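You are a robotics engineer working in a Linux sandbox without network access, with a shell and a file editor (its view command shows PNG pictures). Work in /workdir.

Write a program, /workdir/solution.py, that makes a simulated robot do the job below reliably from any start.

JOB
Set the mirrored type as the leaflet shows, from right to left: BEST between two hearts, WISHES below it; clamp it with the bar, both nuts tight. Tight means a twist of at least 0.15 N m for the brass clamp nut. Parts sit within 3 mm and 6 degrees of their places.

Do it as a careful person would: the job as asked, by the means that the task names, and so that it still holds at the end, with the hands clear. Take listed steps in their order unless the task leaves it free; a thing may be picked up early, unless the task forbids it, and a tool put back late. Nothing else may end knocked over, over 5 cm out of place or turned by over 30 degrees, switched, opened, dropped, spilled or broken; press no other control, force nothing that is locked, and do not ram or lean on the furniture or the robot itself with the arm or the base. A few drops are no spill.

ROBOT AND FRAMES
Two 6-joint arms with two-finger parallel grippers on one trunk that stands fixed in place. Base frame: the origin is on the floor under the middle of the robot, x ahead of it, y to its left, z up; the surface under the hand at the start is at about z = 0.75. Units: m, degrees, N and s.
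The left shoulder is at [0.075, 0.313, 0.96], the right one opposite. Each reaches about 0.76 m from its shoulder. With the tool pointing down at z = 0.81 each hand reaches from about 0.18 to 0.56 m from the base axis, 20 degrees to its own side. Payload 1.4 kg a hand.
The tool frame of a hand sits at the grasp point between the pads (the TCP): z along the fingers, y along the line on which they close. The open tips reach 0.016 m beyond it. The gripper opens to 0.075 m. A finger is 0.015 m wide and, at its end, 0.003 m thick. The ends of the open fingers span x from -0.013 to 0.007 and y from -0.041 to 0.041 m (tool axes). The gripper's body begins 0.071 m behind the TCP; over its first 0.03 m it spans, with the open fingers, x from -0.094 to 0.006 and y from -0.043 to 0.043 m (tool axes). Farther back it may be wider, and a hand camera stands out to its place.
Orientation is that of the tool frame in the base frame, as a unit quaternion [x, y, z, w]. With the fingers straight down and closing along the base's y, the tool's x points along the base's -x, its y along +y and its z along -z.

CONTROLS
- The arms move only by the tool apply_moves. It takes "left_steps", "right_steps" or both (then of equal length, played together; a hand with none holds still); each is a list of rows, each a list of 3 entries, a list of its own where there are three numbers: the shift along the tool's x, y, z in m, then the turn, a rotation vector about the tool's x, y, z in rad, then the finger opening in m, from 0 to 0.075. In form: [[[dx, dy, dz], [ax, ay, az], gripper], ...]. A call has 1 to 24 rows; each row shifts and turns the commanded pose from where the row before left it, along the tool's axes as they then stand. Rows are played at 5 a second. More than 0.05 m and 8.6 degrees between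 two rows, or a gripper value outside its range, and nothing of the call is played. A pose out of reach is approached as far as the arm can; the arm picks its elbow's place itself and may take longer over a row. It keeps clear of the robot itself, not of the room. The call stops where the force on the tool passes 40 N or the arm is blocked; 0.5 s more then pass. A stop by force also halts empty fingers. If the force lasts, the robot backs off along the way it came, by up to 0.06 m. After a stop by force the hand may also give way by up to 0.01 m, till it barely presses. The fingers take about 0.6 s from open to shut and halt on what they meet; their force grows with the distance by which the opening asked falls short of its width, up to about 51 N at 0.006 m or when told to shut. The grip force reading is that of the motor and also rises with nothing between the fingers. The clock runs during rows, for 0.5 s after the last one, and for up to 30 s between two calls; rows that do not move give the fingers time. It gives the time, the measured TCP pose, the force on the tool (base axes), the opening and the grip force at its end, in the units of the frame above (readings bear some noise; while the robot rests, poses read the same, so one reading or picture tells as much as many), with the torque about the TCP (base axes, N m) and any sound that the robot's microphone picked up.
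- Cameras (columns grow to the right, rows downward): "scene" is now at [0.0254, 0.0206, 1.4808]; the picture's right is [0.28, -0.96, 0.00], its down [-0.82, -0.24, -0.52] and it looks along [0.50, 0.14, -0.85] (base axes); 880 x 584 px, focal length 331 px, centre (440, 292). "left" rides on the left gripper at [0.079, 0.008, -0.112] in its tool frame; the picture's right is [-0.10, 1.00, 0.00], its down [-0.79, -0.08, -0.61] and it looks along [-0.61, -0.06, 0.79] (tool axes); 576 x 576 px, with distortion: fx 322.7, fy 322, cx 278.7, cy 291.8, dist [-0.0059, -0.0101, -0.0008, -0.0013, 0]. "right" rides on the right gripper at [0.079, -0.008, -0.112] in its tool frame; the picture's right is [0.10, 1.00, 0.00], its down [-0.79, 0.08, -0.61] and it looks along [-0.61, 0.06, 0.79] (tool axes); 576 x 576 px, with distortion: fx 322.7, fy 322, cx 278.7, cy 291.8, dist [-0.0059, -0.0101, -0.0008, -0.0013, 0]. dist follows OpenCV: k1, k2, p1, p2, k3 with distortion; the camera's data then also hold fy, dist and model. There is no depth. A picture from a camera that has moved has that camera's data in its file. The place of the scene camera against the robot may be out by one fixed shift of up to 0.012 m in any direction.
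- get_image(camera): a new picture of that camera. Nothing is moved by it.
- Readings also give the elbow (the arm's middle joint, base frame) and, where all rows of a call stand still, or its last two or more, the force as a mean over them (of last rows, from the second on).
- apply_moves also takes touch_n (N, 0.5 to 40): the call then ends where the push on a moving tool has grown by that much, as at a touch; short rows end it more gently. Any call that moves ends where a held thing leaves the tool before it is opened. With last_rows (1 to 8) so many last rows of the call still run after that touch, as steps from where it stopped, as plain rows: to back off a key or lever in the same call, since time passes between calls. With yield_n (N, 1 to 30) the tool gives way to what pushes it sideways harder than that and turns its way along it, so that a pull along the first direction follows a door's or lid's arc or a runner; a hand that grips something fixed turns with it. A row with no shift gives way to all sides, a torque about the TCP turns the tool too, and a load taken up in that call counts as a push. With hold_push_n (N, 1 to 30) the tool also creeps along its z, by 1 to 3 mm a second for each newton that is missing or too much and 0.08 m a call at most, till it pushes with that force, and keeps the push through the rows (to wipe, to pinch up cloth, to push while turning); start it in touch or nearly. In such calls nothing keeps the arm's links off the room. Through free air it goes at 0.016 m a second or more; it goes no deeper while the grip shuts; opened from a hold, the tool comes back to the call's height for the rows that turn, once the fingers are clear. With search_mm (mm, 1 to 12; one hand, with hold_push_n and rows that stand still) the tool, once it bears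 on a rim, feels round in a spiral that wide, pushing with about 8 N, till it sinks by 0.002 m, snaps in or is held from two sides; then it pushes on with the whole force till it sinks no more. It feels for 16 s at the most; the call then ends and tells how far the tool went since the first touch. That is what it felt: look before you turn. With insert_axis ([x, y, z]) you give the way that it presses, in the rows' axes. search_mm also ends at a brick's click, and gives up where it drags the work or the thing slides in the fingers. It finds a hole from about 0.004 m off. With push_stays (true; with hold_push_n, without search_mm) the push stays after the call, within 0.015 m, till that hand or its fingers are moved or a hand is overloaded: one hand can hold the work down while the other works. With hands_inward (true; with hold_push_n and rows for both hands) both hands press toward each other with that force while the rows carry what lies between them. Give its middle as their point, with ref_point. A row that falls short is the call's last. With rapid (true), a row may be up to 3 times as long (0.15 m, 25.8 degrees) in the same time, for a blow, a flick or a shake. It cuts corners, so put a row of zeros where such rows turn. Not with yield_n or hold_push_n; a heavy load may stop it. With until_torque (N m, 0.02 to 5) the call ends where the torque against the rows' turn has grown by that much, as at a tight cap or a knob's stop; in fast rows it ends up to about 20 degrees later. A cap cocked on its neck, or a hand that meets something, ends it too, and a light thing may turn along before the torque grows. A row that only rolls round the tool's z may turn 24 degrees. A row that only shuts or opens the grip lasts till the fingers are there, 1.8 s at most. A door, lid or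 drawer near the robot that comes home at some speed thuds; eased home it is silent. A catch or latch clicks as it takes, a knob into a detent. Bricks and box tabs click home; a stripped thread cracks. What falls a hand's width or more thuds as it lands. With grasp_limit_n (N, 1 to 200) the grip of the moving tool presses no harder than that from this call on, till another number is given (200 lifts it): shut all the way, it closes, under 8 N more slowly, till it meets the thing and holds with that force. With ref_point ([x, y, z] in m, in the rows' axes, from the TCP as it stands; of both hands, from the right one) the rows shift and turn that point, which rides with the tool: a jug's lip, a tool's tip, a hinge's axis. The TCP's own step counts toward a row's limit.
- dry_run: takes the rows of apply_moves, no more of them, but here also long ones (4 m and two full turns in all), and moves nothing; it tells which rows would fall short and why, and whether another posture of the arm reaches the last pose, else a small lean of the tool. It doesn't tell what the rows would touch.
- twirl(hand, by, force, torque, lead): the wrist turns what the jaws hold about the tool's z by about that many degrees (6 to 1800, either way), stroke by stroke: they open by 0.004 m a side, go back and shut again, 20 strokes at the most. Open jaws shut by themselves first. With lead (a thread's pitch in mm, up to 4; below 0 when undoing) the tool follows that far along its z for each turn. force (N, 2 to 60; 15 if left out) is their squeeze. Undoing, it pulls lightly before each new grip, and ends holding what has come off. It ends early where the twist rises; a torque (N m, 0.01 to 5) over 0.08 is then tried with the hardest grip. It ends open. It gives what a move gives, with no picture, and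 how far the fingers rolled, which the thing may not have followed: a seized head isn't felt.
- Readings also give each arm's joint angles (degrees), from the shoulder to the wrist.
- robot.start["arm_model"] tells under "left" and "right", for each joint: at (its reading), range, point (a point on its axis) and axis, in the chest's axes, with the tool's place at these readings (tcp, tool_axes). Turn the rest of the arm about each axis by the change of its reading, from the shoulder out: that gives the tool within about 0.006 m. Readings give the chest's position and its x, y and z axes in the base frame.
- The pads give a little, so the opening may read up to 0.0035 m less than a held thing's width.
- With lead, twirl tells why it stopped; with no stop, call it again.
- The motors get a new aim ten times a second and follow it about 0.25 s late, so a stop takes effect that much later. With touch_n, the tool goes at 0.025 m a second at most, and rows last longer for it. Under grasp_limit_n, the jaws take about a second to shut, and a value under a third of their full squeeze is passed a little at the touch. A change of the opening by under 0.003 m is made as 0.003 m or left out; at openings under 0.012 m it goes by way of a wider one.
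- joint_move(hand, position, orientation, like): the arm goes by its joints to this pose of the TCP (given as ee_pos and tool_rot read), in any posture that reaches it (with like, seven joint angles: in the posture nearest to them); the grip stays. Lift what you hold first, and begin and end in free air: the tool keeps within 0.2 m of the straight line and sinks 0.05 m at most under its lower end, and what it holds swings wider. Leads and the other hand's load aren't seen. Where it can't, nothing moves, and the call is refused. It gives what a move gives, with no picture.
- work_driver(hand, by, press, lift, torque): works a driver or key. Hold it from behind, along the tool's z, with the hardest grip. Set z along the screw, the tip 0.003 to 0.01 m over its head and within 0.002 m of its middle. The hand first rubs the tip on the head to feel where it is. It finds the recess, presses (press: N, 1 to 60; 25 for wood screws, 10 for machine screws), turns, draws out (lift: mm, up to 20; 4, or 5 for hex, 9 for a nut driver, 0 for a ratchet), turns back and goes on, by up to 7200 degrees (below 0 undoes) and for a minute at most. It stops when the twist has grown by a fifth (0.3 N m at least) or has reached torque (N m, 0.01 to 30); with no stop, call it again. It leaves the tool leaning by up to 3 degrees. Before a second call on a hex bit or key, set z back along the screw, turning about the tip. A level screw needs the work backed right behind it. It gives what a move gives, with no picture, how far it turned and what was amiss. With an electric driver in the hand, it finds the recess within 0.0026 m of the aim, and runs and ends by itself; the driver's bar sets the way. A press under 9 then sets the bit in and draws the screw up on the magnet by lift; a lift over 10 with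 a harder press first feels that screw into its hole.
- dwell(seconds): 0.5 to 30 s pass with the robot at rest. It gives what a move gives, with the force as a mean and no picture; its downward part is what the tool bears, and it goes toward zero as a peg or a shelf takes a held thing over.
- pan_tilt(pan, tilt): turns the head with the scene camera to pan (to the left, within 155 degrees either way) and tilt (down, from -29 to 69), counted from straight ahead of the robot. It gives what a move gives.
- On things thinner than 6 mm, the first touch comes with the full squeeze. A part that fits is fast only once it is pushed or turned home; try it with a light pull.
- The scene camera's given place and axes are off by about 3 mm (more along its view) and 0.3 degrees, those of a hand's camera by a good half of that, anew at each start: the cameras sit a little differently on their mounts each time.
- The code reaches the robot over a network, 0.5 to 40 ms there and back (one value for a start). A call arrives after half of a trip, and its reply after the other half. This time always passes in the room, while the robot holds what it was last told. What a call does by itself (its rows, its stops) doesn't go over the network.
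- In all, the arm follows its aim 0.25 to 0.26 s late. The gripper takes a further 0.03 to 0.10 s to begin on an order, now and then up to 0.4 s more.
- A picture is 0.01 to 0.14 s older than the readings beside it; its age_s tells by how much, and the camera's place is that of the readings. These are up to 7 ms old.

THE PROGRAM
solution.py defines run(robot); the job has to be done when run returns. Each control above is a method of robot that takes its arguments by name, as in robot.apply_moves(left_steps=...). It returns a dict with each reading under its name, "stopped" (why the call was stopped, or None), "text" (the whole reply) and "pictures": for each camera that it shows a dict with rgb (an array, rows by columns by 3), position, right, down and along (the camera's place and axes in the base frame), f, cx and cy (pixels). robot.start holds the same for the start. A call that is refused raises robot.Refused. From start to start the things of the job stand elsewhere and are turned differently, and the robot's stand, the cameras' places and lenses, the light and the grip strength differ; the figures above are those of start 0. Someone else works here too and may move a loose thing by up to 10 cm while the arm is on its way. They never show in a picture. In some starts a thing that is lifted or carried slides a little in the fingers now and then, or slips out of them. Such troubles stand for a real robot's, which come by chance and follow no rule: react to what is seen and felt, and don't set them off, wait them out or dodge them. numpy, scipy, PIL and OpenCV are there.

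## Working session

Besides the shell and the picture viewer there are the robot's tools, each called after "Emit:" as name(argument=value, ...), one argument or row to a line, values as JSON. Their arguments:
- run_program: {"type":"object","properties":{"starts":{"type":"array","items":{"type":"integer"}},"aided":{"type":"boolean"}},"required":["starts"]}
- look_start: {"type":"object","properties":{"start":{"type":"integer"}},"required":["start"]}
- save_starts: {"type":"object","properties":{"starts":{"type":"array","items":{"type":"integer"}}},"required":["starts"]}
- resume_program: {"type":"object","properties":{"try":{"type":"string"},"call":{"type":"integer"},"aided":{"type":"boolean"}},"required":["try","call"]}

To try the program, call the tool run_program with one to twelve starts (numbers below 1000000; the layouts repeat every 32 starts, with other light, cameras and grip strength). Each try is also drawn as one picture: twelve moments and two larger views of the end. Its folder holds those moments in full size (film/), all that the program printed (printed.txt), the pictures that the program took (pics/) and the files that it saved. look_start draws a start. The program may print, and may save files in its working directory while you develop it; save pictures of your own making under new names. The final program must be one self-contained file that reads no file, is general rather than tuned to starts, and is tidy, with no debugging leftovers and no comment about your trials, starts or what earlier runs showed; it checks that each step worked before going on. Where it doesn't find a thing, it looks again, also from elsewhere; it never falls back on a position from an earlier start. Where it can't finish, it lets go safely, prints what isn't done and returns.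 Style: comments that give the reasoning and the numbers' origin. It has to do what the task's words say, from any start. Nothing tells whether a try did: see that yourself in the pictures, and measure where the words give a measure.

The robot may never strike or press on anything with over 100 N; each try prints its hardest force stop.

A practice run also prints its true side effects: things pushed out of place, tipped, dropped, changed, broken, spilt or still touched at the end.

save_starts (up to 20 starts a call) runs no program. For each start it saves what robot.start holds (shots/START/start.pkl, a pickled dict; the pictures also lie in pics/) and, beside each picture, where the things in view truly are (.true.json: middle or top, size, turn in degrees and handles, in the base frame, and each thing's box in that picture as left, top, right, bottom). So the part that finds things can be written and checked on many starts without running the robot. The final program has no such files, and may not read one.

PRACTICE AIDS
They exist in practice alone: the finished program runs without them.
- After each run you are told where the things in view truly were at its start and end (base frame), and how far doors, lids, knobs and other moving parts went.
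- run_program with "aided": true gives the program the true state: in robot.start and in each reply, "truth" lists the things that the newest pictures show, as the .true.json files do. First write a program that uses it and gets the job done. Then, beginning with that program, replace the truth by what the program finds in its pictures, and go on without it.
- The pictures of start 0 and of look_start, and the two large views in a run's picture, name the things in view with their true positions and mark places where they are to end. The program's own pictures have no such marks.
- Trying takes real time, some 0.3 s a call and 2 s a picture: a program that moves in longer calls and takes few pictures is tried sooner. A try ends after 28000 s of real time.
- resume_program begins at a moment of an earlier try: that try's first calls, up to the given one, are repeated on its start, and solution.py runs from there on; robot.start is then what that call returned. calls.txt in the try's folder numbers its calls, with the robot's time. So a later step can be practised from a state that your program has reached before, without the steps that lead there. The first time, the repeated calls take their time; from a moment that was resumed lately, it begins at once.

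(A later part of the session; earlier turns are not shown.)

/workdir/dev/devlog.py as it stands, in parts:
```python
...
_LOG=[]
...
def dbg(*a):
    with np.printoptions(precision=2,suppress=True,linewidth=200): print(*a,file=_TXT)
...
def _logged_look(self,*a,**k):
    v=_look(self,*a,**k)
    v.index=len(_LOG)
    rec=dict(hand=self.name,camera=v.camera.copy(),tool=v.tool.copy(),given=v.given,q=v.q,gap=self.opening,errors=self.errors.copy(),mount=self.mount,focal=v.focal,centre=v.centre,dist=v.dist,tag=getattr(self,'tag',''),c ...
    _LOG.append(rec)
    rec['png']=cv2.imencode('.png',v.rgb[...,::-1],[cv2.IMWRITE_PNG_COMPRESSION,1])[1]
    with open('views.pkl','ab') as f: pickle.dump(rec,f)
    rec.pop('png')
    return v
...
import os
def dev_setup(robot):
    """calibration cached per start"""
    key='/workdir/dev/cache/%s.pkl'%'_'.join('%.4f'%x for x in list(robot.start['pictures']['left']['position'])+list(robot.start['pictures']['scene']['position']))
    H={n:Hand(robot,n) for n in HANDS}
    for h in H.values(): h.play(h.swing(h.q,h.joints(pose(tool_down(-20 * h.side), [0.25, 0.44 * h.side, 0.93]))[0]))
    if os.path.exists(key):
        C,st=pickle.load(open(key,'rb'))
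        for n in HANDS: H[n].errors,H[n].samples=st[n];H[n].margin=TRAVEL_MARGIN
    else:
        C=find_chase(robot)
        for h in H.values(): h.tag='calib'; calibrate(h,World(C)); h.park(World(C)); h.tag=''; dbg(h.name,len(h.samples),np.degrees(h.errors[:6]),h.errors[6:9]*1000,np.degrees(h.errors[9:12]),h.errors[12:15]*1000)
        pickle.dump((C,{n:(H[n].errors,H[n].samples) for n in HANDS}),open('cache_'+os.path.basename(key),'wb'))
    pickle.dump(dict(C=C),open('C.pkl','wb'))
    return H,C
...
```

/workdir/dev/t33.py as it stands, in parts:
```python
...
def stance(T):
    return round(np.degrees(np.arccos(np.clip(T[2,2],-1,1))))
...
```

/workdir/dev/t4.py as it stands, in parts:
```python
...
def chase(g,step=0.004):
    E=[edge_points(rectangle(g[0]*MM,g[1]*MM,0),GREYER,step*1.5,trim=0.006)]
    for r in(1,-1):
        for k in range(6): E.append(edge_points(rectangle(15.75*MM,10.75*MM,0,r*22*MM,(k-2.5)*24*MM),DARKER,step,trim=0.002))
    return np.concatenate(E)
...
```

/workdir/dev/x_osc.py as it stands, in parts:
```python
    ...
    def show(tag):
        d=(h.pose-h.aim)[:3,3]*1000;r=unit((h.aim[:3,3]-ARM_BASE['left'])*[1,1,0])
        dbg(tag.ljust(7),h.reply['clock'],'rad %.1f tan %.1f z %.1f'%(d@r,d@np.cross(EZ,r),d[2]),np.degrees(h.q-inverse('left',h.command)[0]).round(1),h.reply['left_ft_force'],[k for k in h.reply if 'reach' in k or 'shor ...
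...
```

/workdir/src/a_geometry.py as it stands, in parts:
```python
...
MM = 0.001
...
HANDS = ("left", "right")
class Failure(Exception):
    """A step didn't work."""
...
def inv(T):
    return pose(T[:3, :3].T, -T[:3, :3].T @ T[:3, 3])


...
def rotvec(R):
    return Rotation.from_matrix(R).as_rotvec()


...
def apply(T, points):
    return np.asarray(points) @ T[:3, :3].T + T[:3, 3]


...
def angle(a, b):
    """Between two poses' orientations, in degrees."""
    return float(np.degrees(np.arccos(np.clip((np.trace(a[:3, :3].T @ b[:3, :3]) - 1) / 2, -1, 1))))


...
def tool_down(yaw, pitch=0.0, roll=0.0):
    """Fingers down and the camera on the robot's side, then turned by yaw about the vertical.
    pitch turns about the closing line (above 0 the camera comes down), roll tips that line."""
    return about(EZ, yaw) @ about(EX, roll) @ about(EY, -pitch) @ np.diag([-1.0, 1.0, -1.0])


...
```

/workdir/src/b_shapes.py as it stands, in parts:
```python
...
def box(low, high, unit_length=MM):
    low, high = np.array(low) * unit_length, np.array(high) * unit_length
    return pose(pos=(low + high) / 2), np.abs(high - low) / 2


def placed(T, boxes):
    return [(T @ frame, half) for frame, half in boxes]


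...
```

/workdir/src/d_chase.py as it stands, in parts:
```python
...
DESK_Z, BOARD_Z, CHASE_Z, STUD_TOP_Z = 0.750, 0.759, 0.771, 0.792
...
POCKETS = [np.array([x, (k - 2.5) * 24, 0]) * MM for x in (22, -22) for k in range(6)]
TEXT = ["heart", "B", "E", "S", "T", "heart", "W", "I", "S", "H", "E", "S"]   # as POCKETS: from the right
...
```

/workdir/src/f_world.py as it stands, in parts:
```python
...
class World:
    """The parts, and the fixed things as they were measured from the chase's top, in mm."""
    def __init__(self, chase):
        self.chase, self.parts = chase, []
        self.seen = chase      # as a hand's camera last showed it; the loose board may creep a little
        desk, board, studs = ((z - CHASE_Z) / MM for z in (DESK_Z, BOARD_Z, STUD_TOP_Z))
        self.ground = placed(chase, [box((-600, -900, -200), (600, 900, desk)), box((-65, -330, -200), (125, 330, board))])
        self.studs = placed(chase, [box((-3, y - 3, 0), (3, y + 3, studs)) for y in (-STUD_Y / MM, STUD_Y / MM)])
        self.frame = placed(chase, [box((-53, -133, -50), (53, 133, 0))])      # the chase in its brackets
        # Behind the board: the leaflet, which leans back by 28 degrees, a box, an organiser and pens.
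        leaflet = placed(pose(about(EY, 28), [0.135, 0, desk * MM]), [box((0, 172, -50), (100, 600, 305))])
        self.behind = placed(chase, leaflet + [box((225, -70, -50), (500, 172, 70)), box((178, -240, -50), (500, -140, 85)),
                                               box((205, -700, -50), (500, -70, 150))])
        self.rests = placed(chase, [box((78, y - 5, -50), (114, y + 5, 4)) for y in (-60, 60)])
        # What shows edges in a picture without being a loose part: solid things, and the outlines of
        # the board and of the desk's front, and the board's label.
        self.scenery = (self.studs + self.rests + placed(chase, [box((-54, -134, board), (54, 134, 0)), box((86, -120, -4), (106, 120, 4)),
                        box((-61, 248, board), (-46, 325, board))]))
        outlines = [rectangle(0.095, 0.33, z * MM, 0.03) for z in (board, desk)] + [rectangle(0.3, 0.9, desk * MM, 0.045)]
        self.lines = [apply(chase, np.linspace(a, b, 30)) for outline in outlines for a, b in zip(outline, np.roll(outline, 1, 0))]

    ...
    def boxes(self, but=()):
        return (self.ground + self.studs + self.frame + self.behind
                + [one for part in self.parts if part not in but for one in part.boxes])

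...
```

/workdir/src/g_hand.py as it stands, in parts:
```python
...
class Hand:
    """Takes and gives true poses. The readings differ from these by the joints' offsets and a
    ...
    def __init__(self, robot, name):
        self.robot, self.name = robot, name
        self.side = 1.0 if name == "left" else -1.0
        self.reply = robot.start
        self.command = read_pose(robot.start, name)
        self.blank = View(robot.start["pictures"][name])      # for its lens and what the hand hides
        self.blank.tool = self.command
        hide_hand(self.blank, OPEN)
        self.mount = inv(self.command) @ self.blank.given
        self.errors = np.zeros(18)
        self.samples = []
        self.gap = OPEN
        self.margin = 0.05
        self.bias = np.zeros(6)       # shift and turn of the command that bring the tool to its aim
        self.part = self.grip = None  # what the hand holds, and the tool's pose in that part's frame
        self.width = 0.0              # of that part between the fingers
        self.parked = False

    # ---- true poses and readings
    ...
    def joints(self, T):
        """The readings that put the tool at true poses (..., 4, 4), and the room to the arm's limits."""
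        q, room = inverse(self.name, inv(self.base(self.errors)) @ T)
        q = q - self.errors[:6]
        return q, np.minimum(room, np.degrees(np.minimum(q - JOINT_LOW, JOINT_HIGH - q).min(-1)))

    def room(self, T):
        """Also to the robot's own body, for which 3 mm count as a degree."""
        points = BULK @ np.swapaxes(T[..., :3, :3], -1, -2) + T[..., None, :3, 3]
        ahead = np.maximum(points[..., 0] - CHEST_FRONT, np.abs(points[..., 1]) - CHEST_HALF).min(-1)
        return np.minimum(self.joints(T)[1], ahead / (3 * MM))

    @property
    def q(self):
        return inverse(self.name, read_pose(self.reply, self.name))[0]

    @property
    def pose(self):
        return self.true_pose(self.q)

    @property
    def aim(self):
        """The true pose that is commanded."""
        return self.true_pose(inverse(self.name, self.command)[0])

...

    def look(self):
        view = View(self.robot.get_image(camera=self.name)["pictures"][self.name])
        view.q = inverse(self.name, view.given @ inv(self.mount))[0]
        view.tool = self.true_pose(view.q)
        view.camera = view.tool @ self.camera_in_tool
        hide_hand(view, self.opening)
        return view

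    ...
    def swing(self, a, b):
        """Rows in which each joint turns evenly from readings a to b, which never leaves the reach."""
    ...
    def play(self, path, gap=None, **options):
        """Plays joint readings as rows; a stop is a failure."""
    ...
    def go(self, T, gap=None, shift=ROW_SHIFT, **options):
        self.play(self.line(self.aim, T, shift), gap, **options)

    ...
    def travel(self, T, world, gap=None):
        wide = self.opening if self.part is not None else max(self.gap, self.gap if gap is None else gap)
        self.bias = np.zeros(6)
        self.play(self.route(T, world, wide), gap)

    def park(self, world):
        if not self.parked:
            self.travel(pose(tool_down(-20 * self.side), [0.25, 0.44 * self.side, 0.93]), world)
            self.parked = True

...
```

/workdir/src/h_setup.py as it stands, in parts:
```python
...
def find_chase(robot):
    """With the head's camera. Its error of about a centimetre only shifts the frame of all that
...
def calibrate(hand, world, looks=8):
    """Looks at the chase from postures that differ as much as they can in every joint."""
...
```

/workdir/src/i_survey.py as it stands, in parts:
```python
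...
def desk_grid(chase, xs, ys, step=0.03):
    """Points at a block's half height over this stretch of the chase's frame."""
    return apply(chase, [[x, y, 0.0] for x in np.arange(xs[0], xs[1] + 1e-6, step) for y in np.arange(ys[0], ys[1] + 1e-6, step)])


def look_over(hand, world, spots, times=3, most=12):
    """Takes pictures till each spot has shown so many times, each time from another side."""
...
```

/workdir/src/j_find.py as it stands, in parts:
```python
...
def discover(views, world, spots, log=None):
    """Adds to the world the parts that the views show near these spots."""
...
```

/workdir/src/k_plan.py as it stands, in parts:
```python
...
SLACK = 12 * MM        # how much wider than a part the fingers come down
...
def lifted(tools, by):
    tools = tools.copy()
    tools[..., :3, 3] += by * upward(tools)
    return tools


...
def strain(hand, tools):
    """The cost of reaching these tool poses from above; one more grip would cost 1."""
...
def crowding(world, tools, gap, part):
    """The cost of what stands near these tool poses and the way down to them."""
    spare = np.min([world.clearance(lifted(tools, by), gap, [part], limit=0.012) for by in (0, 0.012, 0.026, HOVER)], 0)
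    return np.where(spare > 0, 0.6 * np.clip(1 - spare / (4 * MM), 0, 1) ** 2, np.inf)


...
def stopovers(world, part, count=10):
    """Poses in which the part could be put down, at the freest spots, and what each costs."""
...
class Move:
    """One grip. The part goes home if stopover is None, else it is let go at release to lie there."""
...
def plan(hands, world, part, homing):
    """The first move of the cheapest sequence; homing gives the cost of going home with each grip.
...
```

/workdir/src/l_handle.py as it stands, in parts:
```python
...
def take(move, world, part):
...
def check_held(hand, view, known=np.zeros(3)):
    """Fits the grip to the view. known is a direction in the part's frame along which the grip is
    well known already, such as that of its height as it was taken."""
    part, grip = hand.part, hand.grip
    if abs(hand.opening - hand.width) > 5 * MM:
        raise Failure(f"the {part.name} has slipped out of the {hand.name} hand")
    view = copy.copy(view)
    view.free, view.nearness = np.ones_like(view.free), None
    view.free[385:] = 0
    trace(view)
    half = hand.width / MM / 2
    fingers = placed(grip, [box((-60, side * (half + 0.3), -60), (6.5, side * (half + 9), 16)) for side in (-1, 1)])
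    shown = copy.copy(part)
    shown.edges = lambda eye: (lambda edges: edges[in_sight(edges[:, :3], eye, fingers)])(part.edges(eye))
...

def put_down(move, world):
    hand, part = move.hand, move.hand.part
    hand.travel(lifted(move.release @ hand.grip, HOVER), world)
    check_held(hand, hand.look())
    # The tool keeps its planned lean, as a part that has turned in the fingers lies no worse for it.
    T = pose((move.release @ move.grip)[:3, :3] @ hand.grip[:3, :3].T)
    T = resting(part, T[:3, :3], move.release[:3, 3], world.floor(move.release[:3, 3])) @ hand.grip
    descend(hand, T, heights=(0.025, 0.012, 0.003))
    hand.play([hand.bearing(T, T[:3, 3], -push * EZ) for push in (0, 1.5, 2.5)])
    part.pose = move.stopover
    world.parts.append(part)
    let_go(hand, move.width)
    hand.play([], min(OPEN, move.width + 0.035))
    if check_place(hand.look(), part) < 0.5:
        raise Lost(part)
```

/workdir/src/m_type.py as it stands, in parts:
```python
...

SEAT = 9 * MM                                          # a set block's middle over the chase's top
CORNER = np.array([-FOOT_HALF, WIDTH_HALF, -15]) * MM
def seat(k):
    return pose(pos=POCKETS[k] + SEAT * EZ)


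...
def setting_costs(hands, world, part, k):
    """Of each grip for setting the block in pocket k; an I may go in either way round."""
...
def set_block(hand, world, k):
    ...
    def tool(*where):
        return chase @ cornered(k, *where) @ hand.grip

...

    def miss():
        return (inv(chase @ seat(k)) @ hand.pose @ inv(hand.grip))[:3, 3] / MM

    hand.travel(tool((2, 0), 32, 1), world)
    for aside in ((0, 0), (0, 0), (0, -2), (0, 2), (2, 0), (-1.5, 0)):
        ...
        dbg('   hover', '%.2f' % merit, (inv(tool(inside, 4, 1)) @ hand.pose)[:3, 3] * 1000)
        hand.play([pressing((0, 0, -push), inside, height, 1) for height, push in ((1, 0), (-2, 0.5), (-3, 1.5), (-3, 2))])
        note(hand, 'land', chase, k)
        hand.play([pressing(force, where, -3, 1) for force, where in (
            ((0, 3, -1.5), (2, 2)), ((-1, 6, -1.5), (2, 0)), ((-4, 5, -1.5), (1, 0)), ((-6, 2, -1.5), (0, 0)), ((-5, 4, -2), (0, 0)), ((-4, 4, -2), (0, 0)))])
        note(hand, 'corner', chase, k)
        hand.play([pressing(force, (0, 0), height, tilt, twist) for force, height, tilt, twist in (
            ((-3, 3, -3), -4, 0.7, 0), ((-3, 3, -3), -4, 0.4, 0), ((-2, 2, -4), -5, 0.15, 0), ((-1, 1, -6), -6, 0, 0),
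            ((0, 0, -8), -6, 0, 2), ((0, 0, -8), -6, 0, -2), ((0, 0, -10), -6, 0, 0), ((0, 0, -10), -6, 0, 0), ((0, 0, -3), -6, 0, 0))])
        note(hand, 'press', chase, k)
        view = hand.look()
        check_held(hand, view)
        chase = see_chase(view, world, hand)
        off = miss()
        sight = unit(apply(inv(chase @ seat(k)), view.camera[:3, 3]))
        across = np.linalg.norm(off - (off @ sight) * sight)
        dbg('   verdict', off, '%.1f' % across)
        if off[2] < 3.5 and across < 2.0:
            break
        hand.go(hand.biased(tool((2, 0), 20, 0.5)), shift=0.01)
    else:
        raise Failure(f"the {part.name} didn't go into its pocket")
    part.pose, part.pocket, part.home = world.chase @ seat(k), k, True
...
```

View /tmp/a.png

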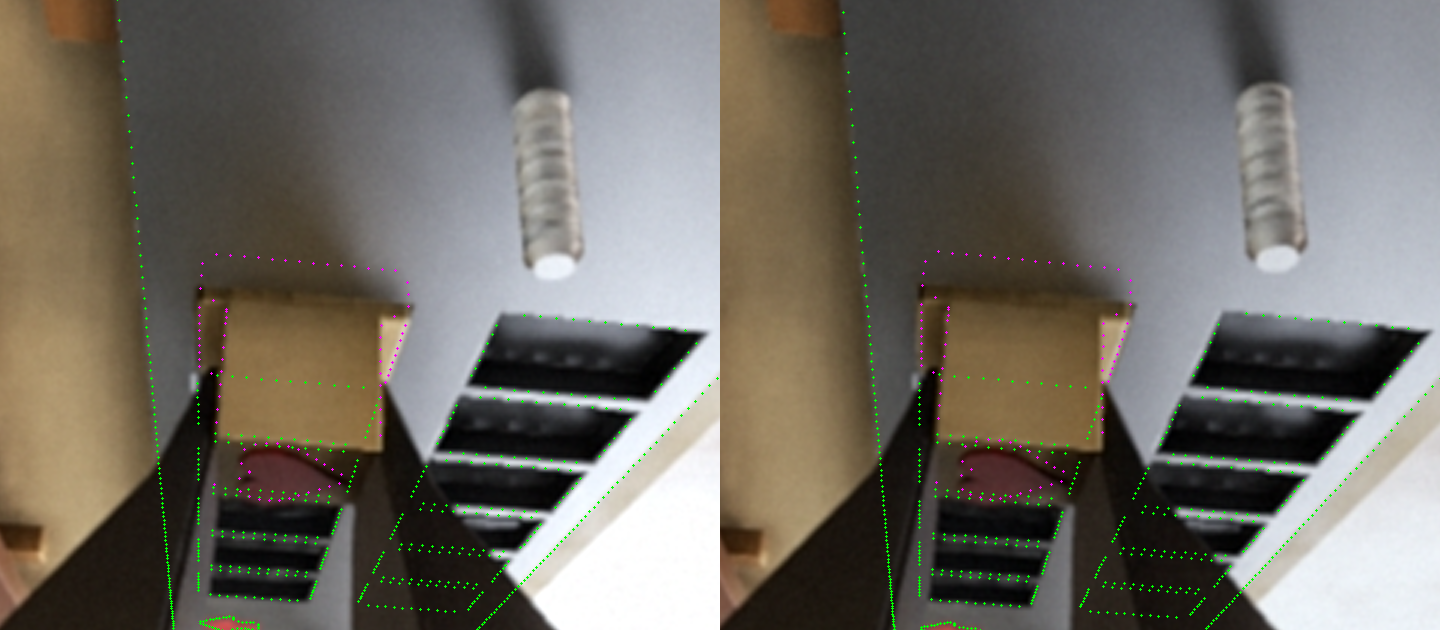

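```bash
cd /workdir
python3 - <<'E'
p='src/m_type.py';s=open(p).read()
s=s.replace('''    def miss():
        return (inv(chase @ seat(k)) @ hand.pose @ inv(hand.grip))[:3, 3] / MM

''','').replace("        off = miss()\n","        off = (inv(chase @ seat(k)) @ view.tool @ inv(hand.grip))[:3, 3] / MM\n")
s=s.replace("((0, 0, -10), -6, 0, 0), ((0, 0, -10), -6, 0, 0), ((0, 0, -3), -6, 0, 0))])","((0, 0, -10), -6, 0, 0), ((0, 0, -10), -6, 0, 0), ((0, 0, -3), -6, 0, 0), ((0, 0, -3), -6, 0, 0), ((0, 0, -3), -6, 0, 0))])")
s=s.replace("SEAT = 9 * MM                                          #","SEAT = 9.5 * MM                                        #")
open(p,'w').write(s)
E
cat > src/y_job.py <<'E'
# ---------------------------------------------------------------- the job

class Job:
    def __init__(self, robot):
        self.robot, self.world = robot, None
        self.hands = [Hand(robot, name) for name in HANDS]
        self.busy = None

    def use(self, hand):
        """Only one arm is over the desk's middle at a time."""
        for other in self.hands:
            if other is not hand:
                other.park(self.world)
        self.busy = hand

    def prepare(self):
        for hand in self.hands:
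            hand.play(hand.swing(hand.q, hand.joints(hand.parking)[0]))
            hand.parked = True
        self.world = World(find_chase(self.robot))
        for hand in self.hands:
            self.use(hand)
            calibrate(hand, self.world)

    def search(self, spots, most=12):
        """Looks over these spots, each with the arm on its side, and adds what it finds to the world."""
        views, middle = [], self.world.chase[1, 3] / 2
        self.world.unseen = placed(self.world.chase, [box((-250, -420, -50), (190, 420, 22))])
        try:
            for hand in sorted(self.hands, key=lambda h: h.parked):
                own = spots[(spots[:, 1] - middle) * hand.side >= 0]
                if len(own) > 0.2 * len(spots):
                    self.use(hand)
                    hand.tag = 'survey'
                    views += look_over(hand, self.world, own, most=most)
        finally:
            self.world.unseen = []
        found = discover(views, self.world, spots)
        dbg('   found', [(p.name, '%.2f' % p.merit) for p in found])
        return found

    def search_desk(self):
        spots = desk_grid(self.world.chase, (-0.23, 0.16), (-0.39, 0.39))
        x, y, _ = apply(inv(self.world.chase), spots).T
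        return self.search(spots[((x < 0.11) | (y < 0.17)) & ((np.abs(x) > 0.06) | (np.abs(y) > 0.13))])

    def search_near(self, point):
        """Someone may have moved a thing by 10 cm, and a dropped one rolls about as far."""
        x, y, _ = apply(inv(self.world.chase), point)
        return self.search(desk_grid(self.world.chase, (max(x - 0.12, -0.24), min(x + 0.12, 0.17)), (y - 0.12, y + 0.12)), most=5)

    def recover(self, failure):
        """Frees the busy hand and finds out where the part in question is now."""
        hand, where = self.busy, None
        if isinstance(failure, Lost):
            self.world.parts.remove(failure.part)
            where = failure.part.pose[:3, 3]
        elif hand.part is not None and not hand.holding:
            hand.part, where = None, hand.pose[:3, 3]
        if hand.pose[2, 3] < CHASE_Z + 0.06:
            hand.go(lifted(hand.aim, 0.03), shift=0.015)
        if hand.part is not None:
            put_down(set_aside(hand, self.world), self.world)
        if where is not None:
            hand.play([], 0.04)
            self.search_near(where)

    def attempt(self, step, tries):
        """Repeats a step till it reports that it is done."""
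        failure = Failure("it took too many moves")
        for _ in range(tries):
            try:
                if step():
                    return
            except Changed as changed:
                dbg('   changed:', changed)
                failure = changed
            except Failure as error:
                failure = error
                for _ in range(3):
                    dbg('   FAIL:', error)
                    try:
                        self.recover(error)
                        break
                    except Failure as again:
                        error = again
        raise failure

    def bring(self, parts, homing):
        """Makes the best next move with one of these parts. Returns the hand if it now holds the part
        ready to go home, or None after a stopover."""
        moves = [(plan(self.hands, self.world, part, homing(part)), part) for part in parts]
        move, part = min(moves, key=lambda m: m[0].cost + 10 * max(0.0, 0.65 - m[1].merit))
        if not np.isfinite(move.cost):
            raise Failure(f"there is no way to take the {part.name} home")
        C = self.world.chase
        dbg('##', part.name, move.hand.name, 'cost %.2f' % move.cost, 'at', ((inv(C) @ part.pose)[:3, 3] * 1000).round(), 'up', part.pose[2, :3], 'z', (part.pose @ move.grip)[2, :3], 'home' if move.stopover is None else ('stop', ((inv(C) @ move.stopover)[:2, 3] * 1000).round(), move.release[2, :3]), 't=%d' % max(h.reply['clock'] for h in self.hands))
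        self.use(move.hand)
        move.hand.tag = 'take'
        take(move, self.world, part)
        dbg('   took %.2f' % part.merit, (inv(move.hand.grip) @ move.grip)[:3, 3] * 1000, '%.1f' % angle(move.hand.grip, move.grip), move.hand.opening)
        if move.stopover is None:
            return move.hand
        move.hand.tag = 'put'
        put_down(move, self.world)
        dbg('   put', part.name, '%.2f' % part.merit, (part.pose - move.stopover)[:3, 3] * 1000, '%.1f' % angle(part.pose, move.stopover))
        return None

    def fill(self, k):
        """One move toward having pocket k filled. Unread blocks are stood up till the wanted one shows."""
        blocks = [part for part in self.world.parts if isinstance(part, Block) and not part.home]
        parts = [part for part in blocks if part.glyph == TEXT[k]] or [part for part in blocks if part.glyph is None]
        if not parts:
            if not self.search_desk():
                raise Failure(f"no {TEXT[k]} block was found")
            return False
        hand = self.bring(parts, lambda part: setting_costs(self.hands, self.world, part, k))
        if hand is not None:
            hand.tag = 'set%d' % k
            set_block(hand, self.world, k)
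            dbg('   SET', k, truth_of(hand, self.world.chase, k))
        return hand is not None
E
python3 - <<'E'
p='/workdir/src/g_hand.py';s=open(p).read()
s=s.replace("self.travel(pose(tool_down(-20 * self.side), [0.25, 0.44 * self.side, 0.93]), world)","self.travel(self.parking, world)")
s=s.replace("        self.parked = False\n","        self.parking, self.parked = pose(tool_down(-20 * self.side), [0.27, 0.44 * self.side, 0.93]), False\n")
s=s.replace('''    def look(self):''','''    @property
    def holding(self):
        return self.part is not None and abs(self.opening - self.width) < 5 * MM

    def look(self):''')
open(p,'w').write(s)
p='/workdir/src/f_world.py';s=open(p).read()
s=s.replace("self.ground + self.studs + self.frame + self.behind\n","self.ground + self.studs + self.frame + self.behind + self.unseen\n")
s=s.replace("        desk, board, studs =","        self.unseen = []       # where parts may lie that aren't known yet\n        desk, board, studs =")
open(p,'w').write(s)
p='/workdir/src/l_handle.py';s=open(p).read()
s=s.replace("    if abs(hand.opening - hand.width) > 5 * MM:\n","    if not hand.holding:\n")
s=s.replace('''def put_down(''','''def set_aside(hand, world):
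    """A move that puts what the hand holds down on the desk in any stance."""
    places, costs = stopovers(world, hand.part)
    tools = places @ hand.grip
    costs = costs + strain(hand, tools)
    near = np.isfinite(costs)
    if near.any():
        costs[near] += crowding(world, lifted(tools[near], 3 * MM), hand.width + SLACK, hand.part)
    if not np.isfinite(costs.min()):
        raise Failure(f"there is no place to put the {hand.part.name} down")
    return Move(costs.min(), hand, hand.grip, hand.width, places[costs.argmin()], places[costs.argmin()])


def put_down(''')
open(p,'w').write(s)
p='/workdir/dev/devlog.py';s=open(p).read()
s=s.replace("    _LOG.append(rec)\n","""    if _JOB: rec['parts']=[(type(p).__name__,p.pose.copy(),p.glyph) for p in _JOB[0].world.parts]+([(type(self.part).__name__,v.tool@inv(self.grip),self.part.glyph)] if self.part is not None else [])
    if _JOB: rec['seen']=_JOB[0].world.seen
    rec['grip']=self.grip if self.part is not None else None;rec['width']=self.width
    _LOG.append(rec)
""").replace("_LOG=[]","_LOG=[];_JOB=[]")
s=s.replace("def dev_setup(robot):","def dev_job(robot):\n    job=Job(robot);H,C=dev_setup(robot,{h.name:h for h in job.hands});job.world=World(C);_JOB.append(job)\n    return job\ndef dev_setup(robot,H=None):").replace("    H={n:Hand(robot,n) for n in HANDS}\n","    H=H or {n:Hand(robot,n) for n in HANDS}\n")
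s=s.replace("for h in H.values(): h.play(h.swing(h.q,h.joints(pose(tool_down(-20 * h.side), [0.25, 0.44 * h.side, 0.93]))[0]))","for h in H.values(): h.play(h.swing(h.q,h.joints(h.parking)[0]));h.parked=True")
s+='''
def truth_of(hand,C,k):
    CH=np.array([(.455,.04),(.505,.04),(.505,-.01),(.505,-.11),(.505,.09),(.455,.09),(.555,-.06)])
    c=CH[np.argmin(np.linalg.norm(CH-C[:2,3],axis=1))]
    P=np.append(c,.780)+POCKETS[k]
    tr=hand.robot.get_image(camera=hand.name).get('truth') or []
    tr=[t for t in tr if 'block' in t['name'] and 'centre' in t and np.linalg.norm(np.array(t['centre'])-P)<.015]
    return [(t['name'].split()[-3],((np.array(t['centre'])-P)*1000).round().astype(int).tolist(),t['tilt'],t['yaw']) for t in tr]
def note(hand,tag,chase,k):
    rel=inv(chase)@hand.pose@inv(hand.grip)
    dbg('   '+tag.ljust(6),((apply(rel,CORNER)-POCKETS[k]-CORNER*[1,1,0])*1000).round(1),'rot',np.degrees(rotvec(rel[:3,:3])).round(1))
'''
open(p,'w').write(s)
E
cat > dev/x_main.py <<'E'
def run(robot):
    job=dev_job(robot);W=job.world
    W.behind+=placed(W.chase,[box((84,-122,-20),(108,122,8))])
    try:
        job.search_desk()
        for k in range(12): job.attempt(lambda: job.fill(k),14)
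        for h in job.hands: h.park(W)
        dbg('DONE')
    except Failure as e: dbg('GAVE UP',e)
E
python3 dev/build.py dev/devlog.py dev/x_main.py; python3 -c "import solution"
```

```text
(no output)
```

Emit:
run_program(
  starts=[0,7,14,2],
  aided=true,
)

```text
start 0: the program ran to its end; ended at 762 s after 676 calls; force stops 0; side effects: none; picture: runs/017_start0/film.png
truly, at the start (base frame, m): heart type block middle [0.367, 0.367, 0.76], turned 137.0 degrees; letter b type block middle [0.557, -0.202, 0.774], turned 0.0 degrees; letter e type block middle [0.519, 0.284, 0.774], turned 43.0 degrees; letter s type block middle [0.357, -0.13, 0.765], turned -133.0 degrees; letter t type block middle [0.448, 0.399, 0.76], turned -176.0 degrees; heart type block middle [0.254, -0.139, 0.765], turned -60.0 degrees; letter w type block middle [0.567, 0.391, 0.76], turned 109.0 degrees; letter i type block middle [0.439, -0.214, 0.774], turned -100.0 degrees; letter s type block middle [0.394, -0.264, 0.774], turned 16.0 degrees; letter h type block middle [0.451, -0.287, 0.774], turned 69.0 degrees; letter e type block middle [0.549, 0.22, 0.774], turned -90.0 degrees; letter s type block middle [0.364, 0.301, 0.76], turned -14.0 degrees; clamp bar middle [0.551, 0.04, 0.771], turned -90.0 degrees; brass clamp nut middle [0.499, -0.152, 0.764], turned 17.0 degrees; brass clamp nut middle [0.424, -0.169, 0.764], turned -164.0 degrees; letter a type block middle [0.489, 0.33, 0.774], turned -90.0 degrees
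truly, at the end (base frame, m): heart type block middle [0.476, 0.101, 0.78], turned -89.0 degrees; letter b type block middle [0.476, 0.005, 0.78], turned -91.0 degrees; letter e type block middle [0.432, 0.077, 0.78], turned -90.0 degrees; letter s type block middle [0.476, 0.053, 0.78], turned -90.0 degrees; letter t type block middle [0.476, 0.077, 0.78], turned -90.0 degrees; heart type block middle [0.476, -0.019, 0.78], turned -90.0 degrees; letter w type block middle [0.432, -0.019, 0.78], turned -90.0 degrees; letter i type block middle [0.432, 0.005, 0.78], turned -90.0 degrees; letter s type block middle [0.432, 0.029, 0.78], turned -90.0 degrees; letter h type block middle [0.432, 0.053, 0.78], turned -90.0 degrees; letter e type block middle [0.476, 0.029, 0.78], turned -90.0 degrees; letter s type block middle [0.432, 0.101, 0.78], turned -90.0 degrees; clamp bar middle [0.551, 0.04, 0.771], turned -90.0 degrees; brass clamp nut middle [0.499, -0.152, 0.764], turned 17.0 degrees; brass clamp nut middle [0.424, -0.169, 0.764], turned -164.0 degrees; letter a type block middle [0.489, 0.33, 0.774], turned -90.0 degrees

start 7: the program ran to its end; ended at 464 s after 392 calls; force stops 0; side effects: none; picture: runs/017_start7/film.png
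truly, at the start (base frame, m): heart type block middle [0.436, 0.352, 0.774], turned 5.0 degrees; letter b type block middle [0.404, -0.279, 0.774], turned -79.0 degrees; letter e type block middle [0.519, 0.408, 0.764], turned -164.0 degrees; letter s type block middle [0.516, -0.155, 0.774], turned 115.0 degrees; letter t type block middle [0.558, 0.279, 0.774], turned 85.0 degrees; heart type block middle [0.375, -0.197, 0.77], turned 113.0 degrees; letter w type block middle [0.488, 0.261, 0.774], turned -93.0 degrees; letter i type block middle [0.228, -0.132, 0.765], turned -160.0 degrees; letter s type block middle [0.409, -0.124, 0.774], turned -153.0 degrees; letter h type block middle [0.545, -0.215, 0.774], turned 138.0 degrees; letter e type block middle [0.532, 0.232, 0.774], turned 88.0 degrees; letter s type block middle [0.363, 0.334, 0.76], turned -21.0 degrees; clamp bar middle [0.551, 0.04, 0.771], turned -90.0 degrees; brass clamp nut middle [0.452, -0.31, 0.755], turned 107.0 degrees; brass clamp nut middle [0.511, -0.288, 0.764], turned -49.0 degrees; letter a type block middle [0.489, 0.33, 0.774], turned -90.0 degrees
truly, at the end (base frame, m): heart type block middle [0.476, -0.02, 0.78], turned -90.0 degrees; letter b type block middle [0.477, 0.004, 0.78], turned -91.0 degrees; letter e type block middle [0.338, 0.03, 0.765], turned 0.0 degrees; letter s type block middle [0.476, 0.053, 0.78], turned -90.0 degrees; letter t type block middle [0.476, 0.076, 0.78], turned -90.0 degrees; heart type block middle [0.476, 0.1, 0.78], turned -90.0 degrees; letter w type block middle [0.488, 0.261, 0.774], turned -93.0 degrees; letter i type block middle [0.228, -0.132, 0.765], turned -160.0 degrees; letter s type block middle [0.409, -0.124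, 0.774], turned -153.0 degrees; letter h type block middle [0.476, -0.189, 0.774], turned 139.0 degrees; letter e type block middle [0.477, 0.028, 0.78], turned -90.0 degrees; letter s type block middle [0.363, 0.334, 0.76], turned -21.0 degrees; clamp bar middle [0.551, 0.04, 0.771], turned -90.0 degrees; brass clamp nut middle [0.452, -0.31, 0.755], turned 107.0 degrees; brass clamp nut middle [0.511, -0.288, 0.764], turned -49.0 degrees; desk top left drawer middle [0.412, 0.589, 0.636], slid to 0.0 (shut 0.0, open 0.33)
truly, parts that move: desk top left drawer slides from 0 (shut) to 330 (open) mm: 0 at the start, 0 to 0 on the way, 0 at the end

start 14: the program ran to its end; ended at 1378 s after 1264 calls; force stops 0; side effects: none; picture: runs/017_start14/film.png
truly, at the start (base frame, m): heart type block middle [0.461, 0.26, 0.774], turned 104.0 degrees; letter b type block middle [0.45, -0.174, 0.774], turned 28.0 degrees; letter e type block middle [0.541, 0.226, 0.774], turned 62.0 degrees; letter s type block middle [0.426, -0.272, 0.77], turned -132.0 degrees; letter t type block middle [0.6, 0.137, 0.774], turned 90.0 degrees; heart type block middle [0.544, -0.293, 0.774], turned 66.0 degrees; letter w type block middle [0.417, 0.335, 0.76], turned 118.0 degrees; letter i type block middle [0.413, -0.349, 0.76], turned 78.0 degrees; letter s type block middle [0.517, -0.172, 0.774], turned 74.0 degrees; letter h type block middle [0.546, -0.234, 0.774], turned -134.0 degrees; letter e type block middle [0.405, 0.225, 0.76], turned -96.0 degrees; letter s type block middle [0.548, 0.346, 0.76], turned 134.0 degrees; clamp bar middle [0.601, -0.01, 0.771], turned -90.0 degrees; brass clamp nut middle [0.598, -0.303, 0.764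], turned 44.0 degrees; brass clamp nut middle [0.482, -0.23, 0.764], turned 133.0 degrees; letter n type block middle [0.479, 0.17, 0.774], turned -90.0 degrees
truly, at the end (base frame, m): heart type block middle [0.526, -0.069, 0.78], turned -90.0 degrees; letter b type block middle [0.526, -0.045, 0.78], turned -89.0 degrees; letter e type block middle [0.526, -0.021, 0.78], turned -90.0 degrees; letter s type block middle [0.481, 0.051, 0.781], turned -90.0 degrees; letter t type block middle [0.526, 0.027, 0.78], turned -90.0 degrees; heart type block middle [0.526, 0.05, 0.78], turned -90.0 degrees; letter w type block middle [0.482, -0.07, 0.78], turned -90.0 degrees; letter i type block middle [0.482, -0.047, 0.781], turned 90.0 degrees; letter s type block middle [0.526, 0.003, 0.78], turned -89.0 degrees; letter h type block middle [0.482, -0.003, 0.786], turned -90.0 degrees; letter e type block middle [0.48, 0.026, 0.781], turned 85.0 degrees; letter s type block middle [0.482, -0.024, 0.782], turned -90.0 degrees; clamp bar middle [0.601, -0.01, 0.771], turned -90.0 degrees; brass clamp nut middle [0.598, -0.303, 0.764], turned 44.0 degrees; brass clamp nut middle [0.482, -0.23, 0.764], turned 133.0 degrees; letter f type block middle [0.539, 0.17, 0.774], turned -90.0 degrees
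truly, parts that move: desk top left drawer slides from 0 (shut) to 330 (open) mm: 0 at the start, 0 to 0 on the way, 0 at the end; desk top right drawer slides from 0 (shut) to 330 (open) mm: 0 at the start, 0 to 0 on the way, 0 at the end

start 2: the program ran to its end; ended at 729 s after 624 calls; force stops 0; side effects: none; picture: runs/017_start2/film.png
truly, at the start (base frame, m): heart type block middle [0.422, 0.283, 0.774], turned 77.0 degrees; letter b type block middle [0.349, -0.221, 0.765], turned -31.0 degrees; letter e type block middle [0.355, 0.216, 0.76], turned 157.0 degrees; letter s type block middle [0.535, -0.185, 0.774], turned 26.0 degrees; letter t type block middle [0.552, 0.247, 0.774], turned 170.0 degrees; heart type block middle [0.537, -0.264, 0.774], turned 47.0 degrees; letter w type block middle [0.501, 0.396, 0.76], turned 60.0 degrees; letter i type block middle [0.252, -0.128, 0.765], turned 14.0 degrees; letter s type block middle [0.386, -0.317, 0.76], turned -157.0 degrees; letter h type block middle [0.465, -0.32, 0.76], turned -63.0 degrees; letter e type block middle [0.565, 0.327, 0.774], turned -6.0 degrees; letter s type block middle [0.357, 0.383, 0.764], turned 61.0 degrees; clamp bar middle [0.551, 0.04, 0.771], turned -90.0 degrees; brass clamp nut middle [0.419, -0.187, 0.764], turned -41.0 degrees; brass clamp nut middle [0.378, -0.122, 0.762], turned 90.0 degrees; letter n type block middle [0.429, 0.22, 0.774], turned -90.0 degrees
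truly, at the end (base frame, m): heart type block middle [0.476, -0.019, 0.78], turned -90.0 degrees; letter b type block middle [0.476, 0.005, 0.78], turned -90.0 degrees; letter e type block middle [0.433, 0.077, 0.78], turned -90.0 degrees; letter s type block middle [0.477, 0.052, 0.78], turned -90.0 degrees; letter t type block middle [0.476, 0.077, 0.78], turned -90.0 degrees; heart type block middle [0.476, 0.101, 0.78], turned -89.0 degrees; letter w type block middle [0.432, -0.02, 0.78], turned -90.0 degrees; letter i type block middle [0.432, 0.004, 0.78], turned 90.0 degrees; letter s type block middle [0.433, 0.029, 0.78], turned -90.0 degrees; letter h type block middle [0.433, 0.053, 0.78], turned -90.0 degrees; letter e type block middle [0.477, 0.028, 0.78], turned -90.0 degrees; letter s type block middle [0.432, 0.101, 0.78], turned -90.0 degrees; clamp bar middle [0.551, 0.04, 0.771], turned -90.0 degrees; brass clamp nut middle [0.419, -0.187, 0.764], turned -41.0 degrees; brass clamp nut middle [0.378, -0.122, 0.762], turned 90.0 degrees; letter a type block middle [0.489, 0.33, 0.774], turned -90.0 degrees
```

```bash
cd /workdir; cat > dev/sum.sh <<'E'
#!/bin/sh
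# sum.sh RUNPREFIX : counts per start
for d in /workdir/runs/$1*; do f=$d/dev.txt; echo "$(basename $d) moves $(grep -c '^##' $f) tries $(grep -c verdict $f) set $(grep -c SET $f) changed $(grep -c changed $f) fail $(grep -c FAIL $f) $(tail -1 $f | cut -c1-80)"; done
E
sh dev/sum.sh 017; grep -v "chase \[\|hover\|land \|corner\|press" runs/017_start7/dev.txt | cut -c1-200 | tail -32
```

```text
017_start0 moves 26 tries 24 set 12 changed 2 fail 2 DONE
017_start14 moves 25 tries 26 set 11 changed 3 fail 12 GAVE UP no S block was found
017_start2 moves 24 tries 23 set 12 changed 2 fail 1 DONE
017_start7 moves 18 tries 10 set 5 changed 7 fail 4 GAVE UP the block is no longer where it was
   verdict [-0.31 -1.47  9.  ] 0.2
   verdict [4.31 0.06 8.91] 5.1
   verdict [-0.47 -0.42  2.65] 0.3
   FAIL: the left hand was stopped: stopped in row 3 (left hand): the held thing left the tool; the commanded pose is now the measured one
## block left cost 2.99 at [ 65. 369.  -8.] up [-0.98 -0.   -0.18] z [ 0.51 -0.   -0.86] ('stop', array([-120.,    0.]), array([-0.34,  0.  ,  0.94])) t=289
   took 0.85 [ 0.22 -0.47  0.27] 0.1 0.0192
   put block 0.72 [-0.59 -9.47  0.05] 6.7
## block right cost 2.54 at [-121.   -9.   -6.] up [-0. -0.  1.] z [-0.  0. -1.] ('stop', array([-120.,  -60.]), array([0., 0., 1.])) t=312
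   changed: the E block lies otherwise than it seemed
## block left cost 3.67 at [-92. 296. -10.] up [-0.  1.  0.] z [-0.5   0.   -0.87] ('stop', array([-120.,  240.]), array([0.  , 0.34, 0.94])) t=319
   changed: the S block lies otherwise than it seemed
   found [('H block', '0.67'), ('block', '0.58')]
## block left cost 3.07 at [-271.  411.   -8.] up [-0.98 -0.   -0.18] z [ 0.51 -0.   -0.86] ('stop', array([-150., -120.]), array([-0.34,  0.  ,  0.94])) t=377
   FAIL: the block is no longer where it was
   found [('nut', '0.58'), ('block', '0.62')]
## block left cost 4.45 at [-278.  548.   -6.] up [ 0.  0. -1.] z [-0.77 -0.   -0.64] ('stop', array([-150.,  180.]), array([-0.98,  0.  , -0.18])) t=395
   FAIL: the block is no longer where it was
   found [('block', '0.57'), ('block', '0.60')]
## block left cost 4.45 at [-278.  706.   -6.] up [ 0.  0. -1.] z [-0.77 -0.   -0.64] ('stop', array([-150.,  180.]), array([-0.98,  0.  , -0.18])) t=407
   changed: the fingers didn't close on the block
## block left cost 4.14 at [-278.  658.   -7.] up [-0.98  0.   -0.18] z [ 0.01  0.   -1.  ] ('stop', array([-180.,   90.]), array([-0.98,  0.  , -0.18])) t=420
   changed: the fingers didn't close on the block
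## block left cost 4.15 at [-283.  662.   -7.] up [-0.98 -0.   -0.18] z [ 0.01 -0.   -1.  ] ('stop', array([-180.,   90.]), array([-0.98,  0.  , -0.18])) t=432
   changed: the block lies otherwise than it seemed
## block left cost 4.20 at [-296.  664.   -8.] up [-0.98 -0.   -0.18] z [-0.17 -0.   -0.99] ('stop', array([-180.,   90.]), array([-0.98,  0.  , -0.18])) t=434
   changed: the fingers didn't close on the block
## block left cost 4.18 at [-302.  663.   -7.] up [-0.98  0.   -0.18] z [-0.17  0.   -0.99] ('stop', array([-180.,   90.]), array([-0.98,  0.  , -0.18])) t=443
   changed: the fingers didn't close on the block
## block left cost 4.14 at [-315.  667.   -7.] up [-0.98  0.   -0.18] z [ 0.01  0.   -1.  ] ('stop', array([-180.,   90.]), array([-0.98,  0.  , -0.18])) t=452
   FAIL: the block is no longer where it was
   found [('nut', '0.56'), ('block', '0.55')]
GAVE UP the block is no longer where it was
```

```bash
cd /workdir; grep -v "chase \[\|hover\|land \|corner\|press\|took" runs/017_start14/dev.txt | cut -c1-170 | awk '/verdict/{printf "%s", substr($0,11); next} {print}' | cut -c1-260 | tail -62
```

```text
## S block left cost 1.96 at [-121.  -88.   -6.] up [-0.  0.  1.] z [-0.5  -0.   -0.87] home t=245
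 [0.15 0.6  0.75] 0.4   SET 3 [('s', [-1, 0, 0], 0, -89.0)]
## T block left cost 3.03 at [ 96. 148.   4.] up [ 0. -0.  1.] z [-0.5   0.   -0.87] ('stop', array([-120.,    0.]), array([-0.,  0.,  1.])) t=271
   put T block 0.83 [-1.17 -0.1   0.19] 0.8
## T block left cost 1.92 at [-121.   -0.   -6.] up [0. 0. 1.] z [-0.5   0.   -0.87] home t=290
 [-4.03  5.96  6.24] 4.9 [-9.89  7.49  6.59] 10.1 [-7.89  7.09  6.22] 8.1 [-0.13  0.87  1.36] 0.8   SET 4 [('t', [-1, 1, 0], 0, -90.0)]
## heart block right cost 2.69 at [  39. -285.    1.] up [0. 0. 1.] z [-0.17  0.   -0.98] ('stop', array([-180., -150.]), array([0., 0., 1.])) t=345
   put heart block 0.82 [-0.81  0.56 -0.04] 0.8
## heart block left cost 1.74 at [-181. -149.   -6.] up [-0. -0.  1.] z [-0.34 -0.   -0.94] home t=368
 [ 0.32 -0.37 -0.26] 0.3   SET 5 []
## block left cost 2.60 at [-88. 345. -10.] up [-0.  1.  0.] z [-0.77  0.   -0.64] ('stop', array([-180.,   90.]), array([0.  , 0.17, 0.98])) t=396
   changed: the W block lies otherwise than it seemed
## W block left cost 2.59 at [-87. 345.  -9.] up [ 0. -1.  0.] z [-0.77  0.   -0.64] ('stop', array([-180.,   90.]), array([ 0.  , -0.17,  0.98])) t=400
   put W block 0.81 [-3.28 -0.72  0.16] 0.1
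## W block right cost 1.11 at [-183.   89.   -6.] up [-0.  0.  1.] z [-0.17  0.   -0.98] home t=418
 [ 0.04  0.74 -0.4 ] 0.3   SET 6 [('w', [-1, 0, 0], 0, -90.0)]
## block left cost 2.82 at [ 42. 358.  -9.] up [-0.  1.  0.] z [ 0.5  -0.   -0.87] ('stop', array([-180., -180.]), array([0.  , 0.17, 0.98])) t=445
   put S block 0.72 [-1.4   0.18  0.74] 173.5
## block right cost 2.91 at [ -92. -341.  -12.] up [0. 1. 0.] z [-0.64 -0.   -0.77] ('stop', array([-120.,    0.]), array([0.  , 0.17, 0.98])) t=473
   changed: the I block lies otherwise than it seemed
## I block right cost 2.88 at [ -93. -341.  -11.] up [0. 1. 0.] z [-0.64 -0.   -0.77] ('stop', array([-120.,    0.]), array([0.  , 0.17, 0.98])) t=481
   put I block 0.56 [-1.4   0.8   0.26] 0.3
## I block right cost 1.13 at [-121.    1.   -6.] up [-0.  0.  1.] z [-0.17 -0.   -0.98] home t=501
 [ 0.14  1.01 -0.46] 0.5   SET 7 [('i', [-1, 1, 0], 0, 90.0)]
## S block right cost 1.31 at [-181. -180.   -5.] up [0. 0. 1.] z [-0.34 -0.   -0.94] home t=529
 [0.17 0.4  0.46] 0.6   SET 8 [('s', [-1, 0, 0], 0, -90.0)]
## H block right cost 1.32 at [  41. -225.    1.] up [0. 0. 1.] z [-0.34 -0.   -0.94] home t=556
 [0.26 0.61 0.09] 0.6   SET 9 [('h', [-1, 0, 0], 0, -90.0)]
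## block left cost 3.43 at [-101.  236.  -11.] up [-0.  1.  0.] z [-0.64  0.   -0.77] ('stop', array([-150.,  210.]), array([0.  , 0.17, 0.98])) t=578
   changed: the E block lies otherwise than it seemed
## E block left cost 3.40 at [-100.  234.  -10.] up [0. 1. 0.] z [-0.5  -0.   -0.87] ('stop', array([-120.,   90.]), array([0.  , 0.34, 0.94])) t=584
   put E block 0.80 [-6.56 -0.74  0.07] 0.2
## E block left cost 1.64 at [-127.   89.   -6.] up [ 0. -0.  1.] z [-0.17  0.   -0.98] home t=603
 [-0.07  0.77  5.75] 3.4 [-0.15  1.05  6.03] 3.4 [-0.14  1.05  6.11] 3.4 [-0.01  0.98  6.06] 3.4 [-0.09  1.1   6.11] 3.4 [-0.04  1.17  6.34] 3.5   FAIL: the E block didn't go into its pocket
## E block right cost 1.57 at [-153.    0.   -6.] up [-0.  0.  1.] z [-0.5   0.   -0.87] home t=688
 [-0.17 -1.    1.2 ] 0.6   SET 10 [('e', [-1, 1, 0], 0, -90.0)]
## S block right cost 2.21 at [ -80. -263.   -3.] up [0.27 0.24 0.93] z [-0.67 -0.27 -0.69] home t=715
 [-0.86  4.19  4.08] 5.6 [-1.52 14.31  3.  ] 10.4 [-0.21  3.47 -1.03] 1.0   FAIL: the right hand was stopped: stopped in row 3 (right hand): the held thing left the tool; the commanded pose is now the measured one
   found [('nut', '0.60'), ('nut', '0.65')]
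   found []
   FAIL: no S block was found
   found [('nut', '0.56')]
   found [('nut', '0.59')]
   found []
   FAIL: no S block was found
   found []
   FAIL: no S block was found
   found []
   FAIL: no S block was found
   found []
   FAIL: no S block was found
   found []
   FAIL: no S block was found
   found []
   FAIL: no S block was found
   found []
   FAIL: no S block was found
   found []
   FAIL: no S block was found
   found []
   FAIL: no S block was found
GAVE UP no S block was found
```

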